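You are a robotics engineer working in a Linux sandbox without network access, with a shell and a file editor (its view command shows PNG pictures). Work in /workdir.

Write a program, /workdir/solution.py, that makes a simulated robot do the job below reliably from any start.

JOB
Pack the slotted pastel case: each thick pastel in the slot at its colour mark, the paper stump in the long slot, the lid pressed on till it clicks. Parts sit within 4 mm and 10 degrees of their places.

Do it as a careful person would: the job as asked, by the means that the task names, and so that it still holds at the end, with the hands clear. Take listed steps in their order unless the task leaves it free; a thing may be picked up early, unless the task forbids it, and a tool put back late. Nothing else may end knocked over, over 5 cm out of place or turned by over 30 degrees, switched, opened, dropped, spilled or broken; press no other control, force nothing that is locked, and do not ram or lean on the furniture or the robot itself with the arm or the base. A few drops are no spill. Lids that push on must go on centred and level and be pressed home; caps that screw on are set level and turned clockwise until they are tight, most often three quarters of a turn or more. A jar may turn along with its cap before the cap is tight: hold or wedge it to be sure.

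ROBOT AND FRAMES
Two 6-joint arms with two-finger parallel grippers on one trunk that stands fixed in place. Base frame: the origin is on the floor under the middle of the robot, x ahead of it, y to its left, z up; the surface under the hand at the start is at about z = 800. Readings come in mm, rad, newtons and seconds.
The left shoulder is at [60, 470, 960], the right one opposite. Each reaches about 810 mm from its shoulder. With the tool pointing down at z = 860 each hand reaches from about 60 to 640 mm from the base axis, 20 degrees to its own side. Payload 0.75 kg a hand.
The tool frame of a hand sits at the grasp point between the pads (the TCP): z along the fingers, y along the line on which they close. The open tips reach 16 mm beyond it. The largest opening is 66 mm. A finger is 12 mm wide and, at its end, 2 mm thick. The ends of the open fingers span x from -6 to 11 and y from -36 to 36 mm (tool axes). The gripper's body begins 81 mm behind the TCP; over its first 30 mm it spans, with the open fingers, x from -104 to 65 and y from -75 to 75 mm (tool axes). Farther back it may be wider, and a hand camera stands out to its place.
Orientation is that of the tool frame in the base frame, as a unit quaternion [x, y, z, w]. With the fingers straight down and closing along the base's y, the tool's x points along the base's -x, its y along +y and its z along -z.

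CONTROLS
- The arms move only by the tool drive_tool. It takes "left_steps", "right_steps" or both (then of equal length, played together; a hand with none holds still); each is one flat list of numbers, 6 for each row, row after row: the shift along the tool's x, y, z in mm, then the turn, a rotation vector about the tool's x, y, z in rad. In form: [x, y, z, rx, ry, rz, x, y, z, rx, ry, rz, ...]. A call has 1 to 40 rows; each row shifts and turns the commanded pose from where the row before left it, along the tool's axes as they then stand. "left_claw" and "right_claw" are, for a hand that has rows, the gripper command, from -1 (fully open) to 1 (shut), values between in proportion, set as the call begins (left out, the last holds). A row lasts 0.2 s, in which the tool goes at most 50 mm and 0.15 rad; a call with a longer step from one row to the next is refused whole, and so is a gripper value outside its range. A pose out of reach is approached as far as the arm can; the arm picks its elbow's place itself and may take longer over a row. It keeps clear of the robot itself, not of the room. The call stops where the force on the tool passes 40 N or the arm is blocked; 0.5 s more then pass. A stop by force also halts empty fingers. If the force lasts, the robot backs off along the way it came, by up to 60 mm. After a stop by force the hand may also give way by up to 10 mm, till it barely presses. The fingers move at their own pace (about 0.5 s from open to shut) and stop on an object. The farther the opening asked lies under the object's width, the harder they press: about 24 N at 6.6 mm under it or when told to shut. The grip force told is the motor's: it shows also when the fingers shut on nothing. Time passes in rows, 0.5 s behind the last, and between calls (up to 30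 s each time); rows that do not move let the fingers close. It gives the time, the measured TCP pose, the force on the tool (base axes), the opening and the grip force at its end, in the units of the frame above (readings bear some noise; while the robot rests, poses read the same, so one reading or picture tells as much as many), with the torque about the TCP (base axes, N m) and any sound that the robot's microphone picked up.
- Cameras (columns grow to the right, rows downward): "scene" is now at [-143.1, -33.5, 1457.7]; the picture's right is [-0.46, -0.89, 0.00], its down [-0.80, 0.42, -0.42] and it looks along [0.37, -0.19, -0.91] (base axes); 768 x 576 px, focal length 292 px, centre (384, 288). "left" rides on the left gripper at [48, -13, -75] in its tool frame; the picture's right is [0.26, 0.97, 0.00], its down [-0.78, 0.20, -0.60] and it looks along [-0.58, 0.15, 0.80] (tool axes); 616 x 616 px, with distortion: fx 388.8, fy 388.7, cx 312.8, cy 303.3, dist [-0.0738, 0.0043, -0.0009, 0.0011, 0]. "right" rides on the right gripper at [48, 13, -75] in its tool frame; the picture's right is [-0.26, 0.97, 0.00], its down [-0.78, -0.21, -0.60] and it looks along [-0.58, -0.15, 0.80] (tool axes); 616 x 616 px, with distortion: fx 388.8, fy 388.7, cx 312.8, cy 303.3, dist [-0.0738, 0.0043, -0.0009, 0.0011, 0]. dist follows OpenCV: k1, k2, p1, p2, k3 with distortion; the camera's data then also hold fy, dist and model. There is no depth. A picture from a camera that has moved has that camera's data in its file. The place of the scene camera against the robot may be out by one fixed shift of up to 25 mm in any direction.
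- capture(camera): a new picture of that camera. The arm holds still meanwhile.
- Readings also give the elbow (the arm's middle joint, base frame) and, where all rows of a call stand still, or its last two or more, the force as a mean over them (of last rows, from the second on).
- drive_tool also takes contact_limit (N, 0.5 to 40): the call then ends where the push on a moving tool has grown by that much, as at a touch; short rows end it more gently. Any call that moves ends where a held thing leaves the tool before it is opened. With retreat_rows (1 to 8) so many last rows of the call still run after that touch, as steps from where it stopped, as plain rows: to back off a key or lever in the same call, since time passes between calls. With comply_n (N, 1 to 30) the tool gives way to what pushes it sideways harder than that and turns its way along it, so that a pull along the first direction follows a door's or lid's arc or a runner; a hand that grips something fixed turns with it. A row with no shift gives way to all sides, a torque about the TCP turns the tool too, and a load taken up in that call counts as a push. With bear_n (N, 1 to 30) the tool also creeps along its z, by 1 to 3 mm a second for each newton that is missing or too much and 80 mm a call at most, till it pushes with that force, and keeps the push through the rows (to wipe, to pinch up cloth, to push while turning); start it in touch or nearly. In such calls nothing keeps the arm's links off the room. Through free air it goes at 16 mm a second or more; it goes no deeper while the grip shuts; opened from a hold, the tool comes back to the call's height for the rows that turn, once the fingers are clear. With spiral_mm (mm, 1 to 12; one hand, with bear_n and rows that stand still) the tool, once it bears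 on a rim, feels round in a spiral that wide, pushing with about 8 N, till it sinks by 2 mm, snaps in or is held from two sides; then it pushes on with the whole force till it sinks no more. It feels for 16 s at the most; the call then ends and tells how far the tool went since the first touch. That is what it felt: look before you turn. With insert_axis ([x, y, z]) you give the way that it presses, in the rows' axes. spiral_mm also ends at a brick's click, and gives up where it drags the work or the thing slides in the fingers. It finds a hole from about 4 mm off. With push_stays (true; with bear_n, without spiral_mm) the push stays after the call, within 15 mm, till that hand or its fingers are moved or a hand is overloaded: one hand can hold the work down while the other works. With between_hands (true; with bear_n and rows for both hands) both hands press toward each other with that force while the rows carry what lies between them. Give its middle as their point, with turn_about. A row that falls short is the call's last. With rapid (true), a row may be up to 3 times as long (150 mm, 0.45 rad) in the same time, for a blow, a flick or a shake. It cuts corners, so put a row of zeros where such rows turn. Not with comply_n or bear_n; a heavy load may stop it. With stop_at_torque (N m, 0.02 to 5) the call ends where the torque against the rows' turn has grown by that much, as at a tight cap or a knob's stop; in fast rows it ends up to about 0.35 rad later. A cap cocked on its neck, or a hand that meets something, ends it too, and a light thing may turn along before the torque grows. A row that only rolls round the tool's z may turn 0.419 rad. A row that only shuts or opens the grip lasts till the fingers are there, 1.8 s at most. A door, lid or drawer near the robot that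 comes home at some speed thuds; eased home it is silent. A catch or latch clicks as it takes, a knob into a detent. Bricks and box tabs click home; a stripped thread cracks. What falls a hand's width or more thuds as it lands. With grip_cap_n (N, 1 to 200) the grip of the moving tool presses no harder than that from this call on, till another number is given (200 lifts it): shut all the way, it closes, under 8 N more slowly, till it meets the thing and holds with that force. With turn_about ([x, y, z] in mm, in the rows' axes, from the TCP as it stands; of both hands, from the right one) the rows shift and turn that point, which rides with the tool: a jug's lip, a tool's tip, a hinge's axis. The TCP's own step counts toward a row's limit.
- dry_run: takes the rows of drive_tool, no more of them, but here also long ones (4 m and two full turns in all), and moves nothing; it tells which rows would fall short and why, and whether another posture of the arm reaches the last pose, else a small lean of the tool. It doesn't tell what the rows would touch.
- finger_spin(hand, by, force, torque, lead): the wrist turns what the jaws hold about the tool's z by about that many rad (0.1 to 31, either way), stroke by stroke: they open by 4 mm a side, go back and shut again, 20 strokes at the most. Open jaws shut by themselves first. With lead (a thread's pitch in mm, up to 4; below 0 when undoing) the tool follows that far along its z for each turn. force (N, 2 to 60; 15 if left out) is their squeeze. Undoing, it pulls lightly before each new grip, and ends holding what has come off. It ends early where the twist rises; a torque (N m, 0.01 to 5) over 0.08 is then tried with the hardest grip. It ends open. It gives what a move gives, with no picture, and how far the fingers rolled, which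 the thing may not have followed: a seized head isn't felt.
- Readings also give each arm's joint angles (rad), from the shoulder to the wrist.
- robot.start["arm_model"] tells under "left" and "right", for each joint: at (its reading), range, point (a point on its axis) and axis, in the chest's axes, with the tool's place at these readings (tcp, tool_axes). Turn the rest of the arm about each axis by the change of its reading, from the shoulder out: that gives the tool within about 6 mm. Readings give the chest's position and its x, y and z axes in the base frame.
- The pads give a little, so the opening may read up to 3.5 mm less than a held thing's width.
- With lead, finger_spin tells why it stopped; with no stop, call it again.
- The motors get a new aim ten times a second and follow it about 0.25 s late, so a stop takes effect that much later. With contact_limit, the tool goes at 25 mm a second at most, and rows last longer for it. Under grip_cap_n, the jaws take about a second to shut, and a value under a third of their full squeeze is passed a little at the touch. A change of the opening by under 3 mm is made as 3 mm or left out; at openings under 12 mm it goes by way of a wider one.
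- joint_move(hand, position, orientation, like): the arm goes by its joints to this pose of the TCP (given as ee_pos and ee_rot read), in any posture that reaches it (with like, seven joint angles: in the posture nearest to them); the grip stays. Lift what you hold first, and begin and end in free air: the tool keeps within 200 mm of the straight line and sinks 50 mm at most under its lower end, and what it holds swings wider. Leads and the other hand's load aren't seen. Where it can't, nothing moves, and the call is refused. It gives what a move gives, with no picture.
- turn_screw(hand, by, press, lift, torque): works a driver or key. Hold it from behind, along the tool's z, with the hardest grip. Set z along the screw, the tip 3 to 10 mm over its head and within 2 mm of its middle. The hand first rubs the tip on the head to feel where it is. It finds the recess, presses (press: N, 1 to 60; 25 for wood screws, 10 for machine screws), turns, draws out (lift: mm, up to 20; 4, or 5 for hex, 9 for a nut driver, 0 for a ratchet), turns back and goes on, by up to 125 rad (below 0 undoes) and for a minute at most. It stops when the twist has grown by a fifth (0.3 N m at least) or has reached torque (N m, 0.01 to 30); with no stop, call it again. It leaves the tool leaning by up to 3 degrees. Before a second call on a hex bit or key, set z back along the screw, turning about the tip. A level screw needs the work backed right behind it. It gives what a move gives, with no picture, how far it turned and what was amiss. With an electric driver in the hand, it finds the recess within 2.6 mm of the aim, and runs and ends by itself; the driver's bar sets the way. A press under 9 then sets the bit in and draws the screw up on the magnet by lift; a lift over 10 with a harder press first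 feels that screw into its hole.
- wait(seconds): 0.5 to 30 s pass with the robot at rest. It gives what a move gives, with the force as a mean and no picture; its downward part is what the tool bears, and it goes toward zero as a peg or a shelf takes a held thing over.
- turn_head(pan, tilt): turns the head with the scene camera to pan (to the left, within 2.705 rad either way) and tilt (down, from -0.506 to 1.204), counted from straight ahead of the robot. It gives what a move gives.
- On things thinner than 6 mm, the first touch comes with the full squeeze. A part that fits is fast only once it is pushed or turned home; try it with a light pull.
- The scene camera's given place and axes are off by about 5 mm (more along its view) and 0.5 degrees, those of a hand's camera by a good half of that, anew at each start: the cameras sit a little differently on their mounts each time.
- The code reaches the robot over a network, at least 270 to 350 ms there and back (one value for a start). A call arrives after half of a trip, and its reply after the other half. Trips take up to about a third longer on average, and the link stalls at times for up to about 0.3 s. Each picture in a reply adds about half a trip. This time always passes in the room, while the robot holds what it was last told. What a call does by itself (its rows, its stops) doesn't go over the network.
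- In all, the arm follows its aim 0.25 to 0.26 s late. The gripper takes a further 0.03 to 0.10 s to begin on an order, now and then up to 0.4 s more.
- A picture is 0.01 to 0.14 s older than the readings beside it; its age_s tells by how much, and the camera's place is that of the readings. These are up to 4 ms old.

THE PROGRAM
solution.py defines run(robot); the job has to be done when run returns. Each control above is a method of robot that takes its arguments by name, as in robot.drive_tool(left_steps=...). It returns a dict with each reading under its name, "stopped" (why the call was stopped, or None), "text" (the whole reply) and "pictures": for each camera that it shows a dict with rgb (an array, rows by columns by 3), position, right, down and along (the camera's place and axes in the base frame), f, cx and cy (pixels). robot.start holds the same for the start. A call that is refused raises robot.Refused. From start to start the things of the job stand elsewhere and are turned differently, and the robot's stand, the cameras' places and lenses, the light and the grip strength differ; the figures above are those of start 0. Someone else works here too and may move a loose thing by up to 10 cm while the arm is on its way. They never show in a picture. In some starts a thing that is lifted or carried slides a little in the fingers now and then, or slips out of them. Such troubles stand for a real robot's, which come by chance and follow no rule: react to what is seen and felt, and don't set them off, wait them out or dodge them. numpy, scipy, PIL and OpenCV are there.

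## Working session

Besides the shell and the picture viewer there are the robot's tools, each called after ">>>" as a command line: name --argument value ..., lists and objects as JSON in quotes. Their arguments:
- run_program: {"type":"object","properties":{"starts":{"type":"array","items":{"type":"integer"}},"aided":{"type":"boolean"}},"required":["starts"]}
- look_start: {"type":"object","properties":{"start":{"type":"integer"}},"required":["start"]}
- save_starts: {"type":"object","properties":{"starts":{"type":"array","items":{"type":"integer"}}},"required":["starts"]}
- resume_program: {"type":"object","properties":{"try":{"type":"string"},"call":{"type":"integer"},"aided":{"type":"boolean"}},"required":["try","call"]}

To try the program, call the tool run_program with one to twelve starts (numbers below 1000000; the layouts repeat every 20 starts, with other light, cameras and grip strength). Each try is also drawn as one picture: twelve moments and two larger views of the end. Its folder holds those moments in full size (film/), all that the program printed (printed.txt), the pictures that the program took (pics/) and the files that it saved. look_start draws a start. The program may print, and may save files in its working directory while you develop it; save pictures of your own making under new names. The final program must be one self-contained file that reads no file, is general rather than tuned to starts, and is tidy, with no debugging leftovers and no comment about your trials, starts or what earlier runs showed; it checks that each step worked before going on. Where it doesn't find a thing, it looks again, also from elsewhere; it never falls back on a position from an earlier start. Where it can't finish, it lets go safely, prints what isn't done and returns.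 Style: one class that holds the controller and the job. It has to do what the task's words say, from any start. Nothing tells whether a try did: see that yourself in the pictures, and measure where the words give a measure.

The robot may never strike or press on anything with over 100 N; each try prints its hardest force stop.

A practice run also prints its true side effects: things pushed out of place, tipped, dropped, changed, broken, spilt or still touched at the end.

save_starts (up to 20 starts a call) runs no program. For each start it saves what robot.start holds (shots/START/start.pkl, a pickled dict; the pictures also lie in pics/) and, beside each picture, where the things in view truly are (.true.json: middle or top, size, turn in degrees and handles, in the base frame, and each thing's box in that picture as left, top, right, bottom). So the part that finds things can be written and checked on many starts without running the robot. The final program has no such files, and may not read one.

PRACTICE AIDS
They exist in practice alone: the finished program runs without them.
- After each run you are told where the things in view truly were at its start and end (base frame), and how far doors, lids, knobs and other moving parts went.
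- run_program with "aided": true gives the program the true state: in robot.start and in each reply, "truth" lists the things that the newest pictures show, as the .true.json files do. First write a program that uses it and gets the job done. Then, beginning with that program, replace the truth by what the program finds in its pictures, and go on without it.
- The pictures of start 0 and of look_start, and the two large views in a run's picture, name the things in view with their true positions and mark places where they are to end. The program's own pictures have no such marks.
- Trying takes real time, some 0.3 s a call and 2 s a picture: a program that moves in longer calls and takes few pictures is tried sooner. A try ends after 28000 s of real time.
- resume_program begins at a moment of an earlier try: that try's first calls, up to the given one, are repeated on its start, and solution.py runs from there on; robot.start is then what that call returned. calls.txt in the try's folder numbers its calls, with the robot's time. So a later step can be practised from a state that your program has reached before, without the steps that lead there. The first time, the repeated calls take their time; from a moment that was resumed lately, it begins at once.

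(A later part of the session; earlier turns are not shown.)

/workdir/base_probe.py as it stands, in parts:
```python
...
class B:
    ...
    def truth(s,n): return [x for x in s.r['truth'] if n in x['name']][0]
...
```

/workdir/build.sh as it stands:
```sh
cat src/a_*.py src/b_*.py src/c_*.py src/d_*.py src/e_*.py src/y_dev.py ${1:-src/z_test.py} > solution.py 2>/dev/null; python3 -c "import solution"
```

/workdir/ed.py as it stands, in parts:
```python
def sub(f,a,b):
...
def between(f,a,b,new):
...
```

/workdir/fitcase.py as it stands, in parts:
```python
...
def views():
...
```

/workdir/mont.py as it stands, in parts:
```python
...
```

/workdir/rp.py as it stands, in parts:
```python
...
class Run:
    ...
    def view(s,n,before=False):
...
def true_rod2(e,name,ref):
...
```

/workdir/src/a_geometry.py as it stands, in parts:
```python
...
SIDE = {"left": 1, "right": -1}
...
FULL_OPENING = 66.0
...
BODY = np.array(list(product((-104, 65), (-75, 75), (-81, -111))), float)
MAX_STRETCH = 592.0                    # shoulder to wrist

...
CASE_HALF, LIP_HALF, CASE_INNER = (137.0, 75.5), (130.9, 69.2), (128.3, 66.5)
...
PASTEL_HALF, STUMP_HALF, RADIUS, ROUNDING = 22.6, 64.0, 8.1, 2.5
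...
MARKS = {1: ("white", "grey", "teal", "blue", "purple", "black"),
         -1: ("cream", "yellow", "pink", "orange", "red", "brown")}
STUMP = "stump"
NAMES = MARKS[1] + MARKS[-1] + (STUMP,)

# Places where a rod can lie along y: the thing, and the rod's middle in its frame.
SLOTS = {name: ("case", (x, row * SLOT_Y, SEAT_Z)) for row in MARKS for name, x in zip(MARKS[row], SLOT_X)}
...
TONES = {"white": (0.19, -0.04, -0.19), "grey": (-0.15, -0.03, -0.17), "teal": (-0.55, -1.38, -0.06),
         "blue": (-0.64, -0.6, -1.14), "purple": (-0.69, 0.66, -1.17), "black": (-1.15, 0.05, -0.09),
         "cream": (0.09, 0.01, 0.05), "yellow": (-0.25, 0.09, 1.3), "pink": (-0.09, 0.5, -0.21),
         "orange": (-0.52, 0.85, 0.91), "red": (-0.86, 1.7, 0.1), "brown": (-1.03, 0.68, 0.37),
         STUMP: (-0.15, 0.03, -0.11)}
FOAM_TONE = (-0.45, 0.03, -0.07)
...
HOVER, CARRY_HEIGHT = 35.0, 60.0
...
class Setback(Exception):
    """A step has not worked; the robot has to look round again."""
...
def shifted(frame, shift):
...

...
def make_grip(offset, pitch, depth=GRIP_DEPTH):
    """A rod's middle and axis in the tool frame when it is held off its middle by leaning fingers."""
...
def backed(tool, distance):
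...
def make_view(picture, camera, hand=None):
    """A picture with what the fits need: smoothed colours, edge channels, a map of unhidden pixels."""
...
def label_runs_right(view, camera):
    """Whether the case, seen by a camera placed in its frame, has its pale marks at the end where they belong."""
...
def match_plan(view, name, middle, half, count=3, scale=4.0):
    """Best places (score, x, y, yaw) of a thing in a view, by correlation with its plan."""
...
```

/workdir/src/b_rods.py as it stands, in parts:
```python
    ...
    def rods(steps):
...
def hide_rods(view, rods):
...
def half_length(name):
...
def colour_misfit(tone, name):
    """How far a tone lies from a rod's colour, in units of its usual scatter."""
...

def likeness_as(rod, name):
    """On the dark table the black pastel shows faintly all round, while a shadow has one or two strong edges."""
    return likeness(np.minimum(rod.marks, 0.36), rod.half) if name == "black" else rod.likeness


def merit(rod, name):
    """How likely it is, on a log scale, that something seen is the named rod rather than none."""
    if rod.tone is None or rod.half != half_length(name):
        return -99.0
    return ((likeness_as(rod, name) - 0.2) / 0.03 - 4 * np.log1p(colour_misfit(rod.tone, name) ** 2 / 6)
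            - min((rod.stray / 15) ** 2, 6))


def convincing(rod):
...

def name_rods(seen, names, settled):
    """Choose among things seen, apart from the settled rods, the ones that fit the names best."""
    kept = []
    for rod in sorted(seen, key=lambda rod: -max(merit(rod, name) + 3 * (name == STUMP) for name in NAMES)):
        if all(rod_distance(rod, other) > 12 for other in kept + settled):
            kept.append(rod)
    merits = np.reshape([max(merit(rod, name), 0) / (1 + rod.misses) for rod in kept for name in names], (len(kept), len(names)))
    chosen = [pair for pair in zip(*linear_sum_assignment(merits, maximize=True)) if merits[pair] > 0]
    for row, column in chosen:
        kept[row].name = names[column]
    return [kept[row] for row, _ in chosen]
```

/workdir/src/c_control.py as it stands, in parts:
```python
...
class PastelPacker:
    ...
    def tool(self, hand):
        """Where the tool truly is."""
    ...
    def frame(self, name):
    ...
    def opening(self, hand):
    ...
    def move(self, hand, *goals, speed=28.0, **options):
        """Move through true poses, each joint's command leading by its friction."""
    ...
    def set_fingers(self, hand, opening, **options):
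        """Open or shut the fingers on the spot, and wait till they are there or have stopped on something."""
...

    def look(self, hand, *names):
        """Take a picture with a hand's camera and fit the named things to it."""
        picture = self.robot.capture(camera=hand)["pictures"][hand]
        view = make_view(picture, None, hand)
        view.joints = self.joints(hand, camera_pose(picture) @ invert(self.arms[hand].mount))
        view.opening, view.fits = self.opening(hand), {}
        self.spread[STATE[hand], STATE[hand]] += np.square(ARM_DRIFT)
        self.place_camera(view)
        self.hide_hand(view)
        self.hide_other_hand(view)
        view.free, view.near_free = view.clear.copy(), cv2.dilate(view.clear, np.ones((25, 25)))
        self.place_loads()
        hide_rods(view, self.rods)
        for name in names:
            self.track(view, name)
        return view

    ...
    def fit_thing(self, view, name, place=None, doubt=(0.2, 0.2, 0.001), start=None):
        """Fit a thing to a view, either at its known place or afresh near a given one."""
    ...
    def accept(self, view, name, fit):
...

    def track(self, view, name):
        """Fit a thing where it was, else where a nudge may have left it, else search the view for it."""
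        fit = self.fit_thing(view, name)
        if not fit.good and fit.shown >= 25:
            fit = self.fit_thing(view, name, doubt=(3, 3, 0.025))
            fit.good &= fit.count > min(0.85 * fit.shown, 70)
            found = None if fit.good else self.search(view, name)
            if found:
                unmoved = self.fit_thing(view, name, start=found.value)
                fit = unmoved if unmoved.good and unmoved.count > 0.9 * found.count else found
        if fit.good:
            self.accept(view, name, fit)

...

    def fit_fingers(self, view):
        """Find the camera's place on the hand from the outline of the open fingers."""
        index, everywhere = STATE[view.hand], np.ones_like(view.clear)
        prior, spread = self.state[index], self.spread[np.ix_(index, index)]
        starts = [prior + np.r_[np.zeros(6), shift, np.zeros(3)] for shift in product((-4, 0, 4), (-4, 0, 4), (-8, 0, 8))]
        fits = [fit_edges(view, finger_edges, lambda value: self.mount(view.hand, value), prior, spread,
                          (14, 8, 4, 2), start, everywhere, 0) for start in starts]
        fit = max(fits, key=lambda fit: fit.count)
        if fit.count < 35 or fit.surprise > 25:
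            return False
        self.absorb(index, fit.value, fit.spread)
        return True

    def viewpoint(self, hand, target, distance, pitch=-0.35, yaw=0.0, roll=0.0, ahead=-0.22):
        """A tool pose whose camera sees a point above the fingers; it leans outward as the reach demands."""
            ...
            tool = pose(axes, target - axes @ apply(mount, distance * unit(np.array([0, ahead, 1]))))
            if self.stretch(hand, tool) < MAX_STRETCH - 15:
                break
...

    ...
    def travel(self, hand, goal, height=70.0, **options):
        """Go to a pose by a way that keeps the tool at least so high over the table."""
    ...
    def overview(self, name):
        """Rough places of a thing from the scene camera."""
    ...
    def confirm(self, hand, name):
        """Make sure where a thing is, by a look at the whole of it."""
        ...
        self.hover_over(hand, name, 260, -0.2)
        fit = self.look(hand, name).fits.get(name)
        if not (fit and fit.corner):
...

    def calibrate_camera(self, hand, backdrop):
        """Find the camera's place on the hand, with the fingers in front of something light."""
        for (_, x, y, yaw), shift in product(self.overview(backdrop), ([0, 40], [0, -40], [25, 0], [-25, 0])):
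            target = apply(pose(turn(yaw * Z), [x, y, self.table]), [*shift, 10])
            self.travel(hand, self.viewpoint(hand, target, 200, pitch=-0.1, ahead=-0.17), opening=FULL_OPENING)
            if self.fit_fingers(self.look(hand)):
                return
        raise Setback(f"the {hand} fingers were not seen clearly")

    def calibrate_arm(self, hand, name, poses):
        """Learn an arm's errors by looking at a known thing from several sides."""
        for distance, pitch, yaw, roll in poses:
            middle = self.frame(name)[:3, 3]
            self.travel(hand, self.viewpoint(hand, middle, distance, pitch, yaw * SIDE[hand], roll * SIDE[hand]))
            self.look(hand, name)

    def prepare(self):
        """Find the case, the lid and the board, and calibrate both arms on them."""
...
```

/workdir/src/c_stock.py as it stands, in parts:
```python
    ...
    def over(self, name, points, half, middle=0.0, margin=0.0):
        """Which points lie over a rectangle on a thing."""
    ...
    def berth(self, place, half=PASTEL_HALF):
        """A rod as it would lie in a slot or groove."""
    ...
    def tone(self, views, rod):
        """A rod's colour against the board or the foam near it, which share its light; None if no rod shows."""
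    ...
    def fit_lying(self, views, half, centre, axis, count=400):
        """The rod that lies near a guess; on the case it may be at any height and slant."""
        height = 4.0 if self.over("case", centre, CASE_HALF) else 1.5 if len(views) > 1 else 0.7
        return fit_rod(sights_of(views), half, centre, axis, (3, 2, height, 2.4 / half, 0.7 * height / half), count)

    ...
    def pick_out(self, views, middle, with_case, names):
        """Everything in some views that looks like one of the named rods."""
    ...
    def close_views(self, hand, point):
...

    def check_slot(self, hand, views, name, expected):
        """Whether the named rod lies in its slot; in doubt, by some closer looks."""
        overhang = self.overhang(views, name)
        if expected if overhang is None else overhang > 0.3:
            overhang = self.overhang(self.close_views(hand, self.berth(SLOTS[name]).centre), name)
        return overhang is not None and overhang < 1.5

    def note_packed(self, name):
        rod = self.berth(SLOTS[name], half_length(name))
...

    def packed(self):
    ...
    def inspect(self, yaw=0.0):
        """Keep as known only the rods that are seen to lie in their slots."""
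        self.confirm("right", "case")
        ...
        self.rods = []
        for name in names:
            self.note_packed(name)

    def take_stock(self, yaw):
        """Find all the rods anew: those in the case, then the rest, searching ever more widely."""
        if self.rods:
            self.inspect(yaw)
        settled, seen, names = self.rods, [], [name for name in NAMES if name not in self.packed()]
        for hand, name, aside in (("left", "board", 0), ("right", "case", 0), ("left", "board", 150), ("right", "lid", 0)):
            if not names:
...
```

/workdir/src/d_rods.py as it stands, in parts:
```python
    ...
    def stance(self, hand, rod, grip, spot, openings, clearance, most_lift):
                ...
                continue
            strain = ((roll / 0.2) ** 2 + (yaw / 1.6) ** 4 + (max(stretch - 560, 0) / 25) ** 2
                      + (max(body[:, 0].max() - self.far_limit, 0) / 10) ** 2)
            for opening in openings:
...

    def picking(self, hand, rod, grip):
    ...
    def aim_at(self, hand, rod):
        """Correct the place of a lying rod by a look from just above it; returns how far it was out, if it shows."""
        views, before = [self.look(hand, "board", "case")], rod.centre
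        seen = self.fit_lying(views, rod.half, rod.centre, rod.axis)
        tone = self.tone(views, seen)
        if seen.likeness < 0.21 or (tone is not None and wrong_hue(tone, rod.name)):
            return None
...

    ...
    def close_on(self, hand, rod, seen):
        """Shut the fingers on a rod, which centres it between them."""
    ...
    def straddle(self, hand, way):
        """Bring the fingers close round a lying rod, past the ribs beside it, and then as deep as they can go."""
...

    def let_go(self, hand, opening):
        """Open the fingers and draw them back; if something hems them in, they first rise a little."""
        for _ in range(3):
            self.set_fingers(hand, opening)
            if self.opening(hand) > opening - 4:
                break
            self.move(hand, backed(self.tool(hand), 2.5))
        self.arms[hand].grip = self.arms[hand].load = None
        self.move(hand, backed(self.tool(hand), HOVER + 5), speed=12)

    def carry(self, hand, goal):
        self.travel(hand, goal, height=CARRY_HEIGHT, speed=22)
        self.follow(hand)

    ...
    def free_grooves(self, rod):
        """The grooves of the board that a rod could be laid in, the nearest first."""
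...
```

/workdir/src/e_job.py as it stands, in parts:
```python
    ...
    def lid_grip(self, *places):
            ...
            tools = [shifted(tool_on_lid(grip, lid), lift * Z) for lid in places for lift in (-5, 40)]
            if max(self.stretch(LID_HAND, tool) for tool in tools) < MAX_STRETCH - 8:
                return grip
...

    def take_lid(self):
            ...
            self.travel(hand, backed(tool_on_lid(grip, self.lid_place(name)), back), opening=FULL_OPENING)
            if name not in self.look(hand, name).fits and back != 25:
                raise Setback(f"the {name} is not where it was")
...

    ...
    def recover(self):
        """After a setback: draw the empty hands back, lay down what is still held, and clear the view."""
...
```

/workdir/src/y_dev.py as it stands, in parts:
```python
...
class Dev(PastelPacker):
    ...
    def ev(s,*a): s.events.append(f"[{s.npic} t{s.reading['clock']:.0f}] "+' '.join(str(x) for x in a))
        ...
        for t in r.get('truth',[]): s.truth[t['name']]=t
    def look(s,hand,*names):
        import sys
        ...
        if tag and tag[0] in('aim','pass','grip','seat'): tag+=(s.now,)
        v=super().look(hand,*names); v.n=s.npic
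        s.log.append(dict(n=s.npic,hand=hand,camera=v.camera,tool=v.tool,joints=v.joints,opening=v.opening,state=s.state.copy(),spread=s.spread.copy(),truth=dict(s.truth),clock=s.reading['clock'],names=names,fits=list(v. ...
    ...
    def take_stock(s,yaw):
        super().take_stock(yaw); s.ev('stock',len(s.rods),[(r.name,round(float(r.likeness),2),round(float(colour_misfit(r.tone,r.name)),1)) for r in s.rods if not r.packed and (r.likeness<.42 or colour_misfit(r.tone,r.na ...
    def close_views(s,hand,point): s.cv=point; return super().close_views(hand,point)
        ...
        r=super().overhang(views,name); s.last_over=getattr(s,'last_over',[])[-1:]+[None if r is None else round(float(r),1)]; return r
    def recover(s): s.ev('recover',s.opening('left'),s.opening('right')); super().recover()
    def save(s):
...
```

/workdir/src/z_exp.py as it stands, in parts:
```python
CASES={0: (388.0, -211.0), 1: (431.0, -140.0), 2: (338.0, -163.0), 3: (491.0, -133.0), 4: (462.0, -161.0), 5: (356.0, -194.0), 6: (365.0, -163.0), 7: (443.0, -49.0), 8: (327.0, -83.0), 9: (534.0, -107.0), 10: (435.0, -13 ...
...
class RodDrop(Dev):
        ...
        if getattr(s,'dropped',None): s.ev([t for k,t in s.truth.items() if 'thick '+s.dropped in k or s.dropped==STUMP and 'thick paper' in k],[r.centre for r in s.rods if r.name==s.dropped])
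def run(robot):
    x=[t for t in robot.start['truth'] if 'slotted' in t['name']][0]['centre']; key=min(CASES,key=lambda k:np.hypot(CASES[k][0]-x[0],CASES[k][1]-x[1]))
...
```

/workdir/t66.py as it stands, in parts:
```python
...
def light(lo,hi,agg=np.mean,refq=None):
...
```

```bash
cd /workdir && python3 - <<'E'
from ed import *
# ---- constants
sub('a_geometry.py','''NAMES = MARKS[1] + MARKS[-1] + (STUMP,)
''','''NAMES = MARKS[1] + MARKS[-1] + (STUMP,)
PALE = ("white", "grey", "cream")
''')
sub('a_geometry.py','MAX_STRETCH = 592.0                    # shoulder to wrist','EASY_STRETCH, MAX_STRETCH = 584.0, 598.0   # shoulder to wrist')
sub('c_control.py','< MAX_STRETCH - 15:','< EASY_STRETCH - 7:')
sub('e_job.py','< MAX_STRETCH - 8:','< EASY_STRETCH:')
sub('d_rods.py','''(max(stretch - 560, 0) / 25) ** 2
                      + (max(body[:, 0].max() - self.far_limit, 0) / 10) ** 2)''','''(max(stretch - 560, 0) / 25) ** 2
                      + 1.5 * max(stretch - EASY_STRETCH - 2, 0) + (max(body[:, 0].max() - self.far_limit, 0) / 10) ** 2)''')
# ---- colours
sub('b_rods.py','''def likeness_as(rod, name):''','''def depth_of_colour(tone, name):
    """How far a tone lies on the way from what an empty place shows (0) to a rod's colour (1)."""
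    if name == "black":
        return -tone[0] / 0.8
    way = np.subtract(TONES[name], FOAM_TONE) + [0.1, 0, 0]
    return (tone[[3, 1, 2]] - FOAM_TONE - [0.1, 0, 0]) @ way / (way @ way)


def likeness_as(rod, name):''')
sub('b_rods.py','''            - min((rod.stray / 15) ** 2, 6))''','''            - 25 * max(0.55 - depth_of_colour(rod.tone, name), 0) - min((rod.stray / 15) ** 2, 6))''')
sub('b_rods.py','''def name_rods(seen, names, settled):''','''def sort_pale(rods):
    """Give out the pale pastels' names anew, by how they differ from each other: that holds in any light."""
    pale = [rod for rod in rods if rod.name in PALE and rod.tone is not None]
    names = [rod.name for rod in pale]
    suits = np.reshape([rod.tone[[3, 1, 2]] @ TONES[name] for rod in pale for name in names], (len(pale), len(pale)))
    for row, column in zip(*linear_sum_assignment(suits + 0.004 * np.eye(len(pale)), maximize=True)):
        pale[row].name = names[column]
    return rods


def name_rods(seen, names, settled):''')
sub('b_rods.py','    return [kept[row] for row, _ in chosen]','    return sort_pale([kept[row] for row, _ in chosen])')
between('c_stock.py','    def check_slot(self','    def note_packed','''    def check_slot(self, hand, views, name, expected):
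        """Whether the named rod lies in its slot; in doubt, or against expectation, by some closer looks."""
        overhang = self.overhang(views, name)
        if expected if overhang is None else not expected or overhang > 0.3:
            overhang = self.overhang(self.close_views(hand, self.berth(SLOTS[name]).centre), name)
        return overhang is not None and overhang < 1.5

''')
sub('c_stock.py','''        """Keep as known only the rods that are seen to lie in their slots."""''','''        """Keep as known only the rods that are seen in the slots; those that lie in each other's are not packed."""''')
sub('c_stock.py','''        for name in names:
            self.note_packed(name)
''','''        for name in names:
            self.note_packed(name)
            self.rods[-1].tone = self.tone(views, self.rods[-1])
        for rod, name in zip(sort_pale(self.rods), names):
            rod.packed = rod.name == name
''')
sub('c_stock.py','''[name for name in NAMES if name not in self.packed()]
        for hand''','''[name for name in NAMES if all(rod.name != name for rod in self.rods)]
        for hand''')
sub('c_stock.py','''        height = 4.0 if self.over("case", centre, CASE_HALF) else 1.5 if len(views) > 1 else 0.7''','''        height = (2.0 if self.over("case", centre, CASE_HALF) else 0.75) * min(len(views), 2)''')
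# ---- tracking
sub('c_control.py','''    def look(self, hand, *names):
        """Take a picture with a hand's camera and fit the named things to it."""''','''    def look(self, hand, *names, whole=False):
        """Take a picture with a hand's camera and fit the named things to it; one that shows whole is searched for."""''')
sub('c_control.py','view.opening, view.fits = self.opening(hand), {}','view.opening, view.fits, view.missing = self.opening(hand), {}, []')
sub('c_control.py','            self.track(view, name)\n','            self.track(view, name, whole)\n')
between('c_control.py','    def track(self','    def fit_fingers','''    def track(self, view, name, whole):
        """Fit a thing where it was, else where a nudge may have left it, else wherever it shows."""
        fit = self.fit_thing(view, name)
        if not fit.good and fit.shown >= 25:
            fit = self.fit_thing(view, name, doubt=(3, 3, 0.025))
            fit.good &= fit.count > min(0.85 * fit.shown, 70)
            found = self.search(view, name) if whole and not fit.good else None
            if found:
                unmoved = self.fit_thing(view, name, start=found.value)
                fit = unmoved if unmoved.good and unmoved.count > 0.9 * found.count else found
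            if not fit.good:
                view.missing.append(name)
        if fit.good:
            self.accept(view, name, fit)

    def search(self, view, name):
        """Find a thing anywhere near its last place.  All three have much the same outline, as has a sheet of paper."""
        def right(fit):
            if name == "case":
                return label_runs_right(view, fit.camera)
            return np.linalg.norm(fit.value[12:14] - self.frame("case")[:2, 3]) > 130 and (name == "lid" or fit.sides == 4)

        fits = [self.fit_thing(view, name, place[1:], (8, 8, 0.08))
                for place in match_plan(view, name, self.frame(name)[:3, 3], (120, 120))]
        fits = [fit for fit in fits if fit.good and fit.corner and fit.count >= 70
                and (fit.share > 0.6 or fit.count > 0.88 * fit.shown) and right(fit)]
        return max(fits, key=lambda fit: fit.count ** 2 / fit.shown, default=None)

''')
sub('c_control.py','if fit.count < 35 or fit.surprise > 25:','if fit.count < 52 or fit.surprise > 25:')
sub('c_control.py','fit = self.look(hand, name).fits.get(name)','fit = self.look(hand, name, whole=True).fits.get(name)')
between('c_control.py','    def calibrate_camera','    def calibrate_arm','''    def calibrate_camera(self, hand, backdrop):
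        """Find the camera's place on the hand.  In the lightest of several pictures only the fingers stay dark."""
        lightest = 0
        for _, x, y, _ in self.overview(backdrop):
            for shift in ((-50, -55), (10, -55), (10, 55), (-50, 55)):
                target = np.r_[np.add((x, y), shift), self.table + 10]
                self.travel(hand, self.viewpoint(hand, target, 200, pitch=-0.1, ahead=-0.17), opening=FULL_OPENING)
                picture = self.look(hand).picture
                lightest = np.maximum(lightest, picture["rgb"])
            if self.fit_fingers(make_view(dict(picture, rgb=lightest), None, hand)):
                return
        raise Setback(f"the {hand} fingers were not seen clearly")

''')
sub('c_control.py','''roll * SIDE[hand]))
            self.look(hand, name)''','''roll * SIDE[hand]))
            self.look(hand, name, whole=True)''')
sub('e_job.py','if name not in self.look(hand, name).fits and back != 25:','if name not in self.look(hand, name, whole=back > 100).fits and back != 25:')
sub('d_rods.py','''        views, before = [self.look(hand, "board", "case")], rod.centre
''','''        views, before = [self.look(hand, "board", "case")], rod.centre
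        if rod.support in views[0].missing:
            return self.confirm(hand, rod.support)
''')
# ---- letting go
between('d_rods.py','    def let_go(self','    def carry','''    def let_go(self, hand, opening):
        """Open the fingers and draw them back.  Where they are hemmed in they ease off and rise, so as to lift nothing."""
        for rise in (3, 5, 8, 12):
            self.set_fingers(hand, opening)
            if self.opening(hand) > opening - 4:
                break
            self.set_fingers(hand, max(self.opening(hand) - 4, 0))
            self.move(hand, backed(self.tool(hand), rise), speed=4)
        self.arms[hand].grip = self.arms[hand].load = None
        self.move(hand, backed(self.tool(hand), HOVER + 5), speed=12)

''')
sub('y_dev.py','def look(s,hand,*names):','def look(s,hand,*names,**kw):')
sub('y_dev.py','v=super().look(hand,*names);','v=super().look(hand,*names,**kw);')
sub('y_dev.py',"for r in s.rods if not r.packed and (","for r in s.rods if not r.packed and hasattr(r,'likeness') and (")
sub('y_dev.py',"    def recover(s):","    def fit_fingers(s,v):\n        r=super().fit_fingers(v)\n        if not r: s.ev('fingers unclear',v.hand)\n        return r\n    def recover(s):")
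E
./build.sh src/z_run.py; grep -n "STRETCH" src/*.py | cut -c1-150
```

```text
src/a_geometry.py:30:EASY_STRETCH, MAX_STRETCH = 584.0, 598.0   # shoulder to wrist
src/c_control.py:300:            if self.stretch(hand, tool) < EASY_STRETCH - 7:
src/d_rods.py:34:            if abs(yaw) > 1.9 or stretch > MAX_STRETCH or body[:, 2].min() < self.table + 40:
src/d_rods.py:37:                      + 1.5 * max(stretch - EASY_STRETCH - 2, 0) + (max(body[:, 0].max() - self.far_limit, 0) / 10) ** 2)
src/e_job.py:14:            if max(self.stretch(LID_HAND, tool) for tool in tools) < EASY_STRETCH:
src/z_lid.py:13:            if all(s.stretch(hand,tool_for(grip,*spot(n,z)))<MAX_STRETCH-8 for n,z in(('lid',32),('case',44),('case',90))): break
```

```bash
cd /workdir && cat > t75.py <<'E'
from rp import *
import sys
cv2.setNumThreads(1)
for name in sys.argv[1:]:
    r=Run(name); p=r.p
    es=[e for e in r.log if e['tag']==('survey',)][:6]
    if not es or not es[0]['truth']: continue
    views=[r.view(e['n']) for e in es]; p.rods=[]
    seen=p.pick_out(views,p.frame('board')[:3,3],False,NAMES); ch=name_rods(seen,list(NAMES),[]); e=es[-1]
    bad=[(x.name,x.centre) for x in ch if np.linalg.norm((true_rod2(e,x.name,'board')[0]-x.centre)[:2])>8]
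    line=f"{name[9:]} {len(ch)} wrong {bad} doubt {[(x.name,round(float(colour_misfit(x.tone,x.name)),1)) for x in ch if not convincing(x) and x.name!='black']} depth "+' '.join(f'{x.name}{depth_of_colour(x.tone,x.name):.2f}' for x in ch if depth_of_colour(x.tone,x.name)<.62)
    ins=[e for e in r.log if e['tag']==('inspect',)]
    for k in range(0,len(ins),4):
        es=ins[k:k+4]; views=[r.view(e['n']) for e in es]; e=es[-1]
        if k>8: break
        for v in views: hide_rods(v,[SimpleNamespace(**x) for x in e['rods']])
        got=[n for n in NAMES if p.overhang(views,n) is not None]
        true=[n for n in NAMES if np.linalg.norm(true_rod2(e,n,'case')[0]-p.berth(SLOTS[n]).centre)<9]
        rods=[]
        for n in got: b=p.berth(SLOTS[n],half_length(n)); b.name=n; b.tone=p.tone(views,b); rods.append(b)
        sw=[(n,b.name) for n,b in zip(got,sort_pale(rods)) if b.name!=n]
        line+=f' | {len(true)} +{[n for n in got if n not in true]} -{[n for n in true if n not in got]} {sw or ""}'
    print(line.replace('+[] -[] ',''),flush=True)
E
export OMP_NUM_THREADS=1; (timeout 570 python3 t75.py $(ls runs | grep -E "^(009_start5|012)") > /tmp/o1 2>&1 &) ; timeout 570 python3 t75.py $(ls runs | grep -E "^(013)"); sleep 5; cat /tmp/o1
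```

```text
141 13 wrong [] doubt [] depth  | 0  | 1  | 5 
148 13 wrong [] doubt [] depth  | 12  | 13 
149 13 wrong [] doubt [] depth  | 1  | 12  | 12 
150 13 wrong [] doubt [] depth  | 13 
153 13 wrong [] doubt [] depth  | 0  | 3  | 6 
155 13 wrong [] doubt [] depth  | 13 
156 13 wrong [] doubt [] depth  | 11 +['grey', 'cream'] -[] [('grey', 'cream'), ('cream', 'grey')]
158 13 wrong [] doubt [] depth  | 13 
159 13 wrong [] doubt [] depth  | 13 
50 13 wrong [] doubt [] depth  | 12 
55 13 wrong [] doubt [] depth  | 13 
56 13 wrong [] doubt [] depth  | 13 
57 13 wrong [] doubt [('stump', 3.6)] depth  | 12 +['black'] -[] 
120 13 wrong [] doubt [] depth  | 11 +['yellow', 'brown'] -[] 
124 13 wrong [] doubt [] depth  | 13 
125 13 wrong [] doubt [] depth  | 13 
134 13 wrong [] doubt [] depth  | 13 
137 13 wrong [] doubt [] depth  | 13 
```

```bash
cd /workdir && python3 - <<'E'
s=open('src/z_exp.py').read()
i=s.index('def run(robot):')
s=s[:i]+'''class Swap(Dev):
    def take_stock(s,yaw):
        first=not s.rods; super().take_stock(yaw)
        if first:
            for r in s.rods: r.name=s.swap.get(r.name,r.name)
class Wedge(Dev):
    deep=0
    def where(s): s.look('left'); return [(s.truth[k]['centre'],s.truth[k]['yaw']) for k in s.truth if 'board' in k or 'slotted' in k]
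    def put(s,hand,place):
        s.nput=getattr(s,'nput',0)+1; s.deep={2:5,4:8}.get(s.nput,0); super().put(hand,place)
    def reach(s,hand,tool,speed=10.,**k):
        if speed==6 and s.deep: s.ev('deep',s.deep); tool=shifted(tool,-s.deep*Z); s.deep=0
        super().reach(hand,tool,speed,**k)
    def do_job(s):
        s.prepare(); s.take_stock(0.)
        for deep in (0,4):
            rod=SimpleNamespace(name='black',half=PASTEL_HALF,centre=s.frame('board')[:3,3])
            g=s.free_grooves(rod)[0]; b=s.berth(g); rod.centre,rod.axis=b.centre,b.axis
            way=s.picking('left',rod,make_grip(0,0.1)); way.tool=shifted(way.tool,-deep*Z)
            try:
                s.travel('left',backed(way.tool,25),opening=way.opening); s.straddle('left',way); s.close_on('left',rod,rod)
            except Setback as e: s.ev(e); s.recover()
            s.confirm('left','board'); s.ev(s.where())
        s.rods=[]; super().do_job()
def run(robot):
    x=[t for t in robot.start['truth'] if 'slotted' in t['name']][0]['centre']; key=min(CASES,key=lambda k:np.hypot(CASES[k][0]-x[0],CASES[k][1]-x[1]))
    if key==1: p=RodDrop(robot); p.drops=dict(grey=(1,.5),black=(2,.8),yellow=(2,.6),red=(2,.9),stump=(2,.75))
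    elif key in(8,10): p=Swap(robot); p.swap={8:dict(white='cream',cream='white'),10:dict(white='grey',grey='cream',cream='white')}[key]
    elif key==2: p=Wedge(robot)
    else: p=Dev(robot)
    try: p.do_job()
    except Exception: print(traceback.format_exc()[-500:])
    p.save()
'''
open('src/z_exp.py','w').write(s)
E
./build.sh src/z_exp.py
```

```text
(no output)
```

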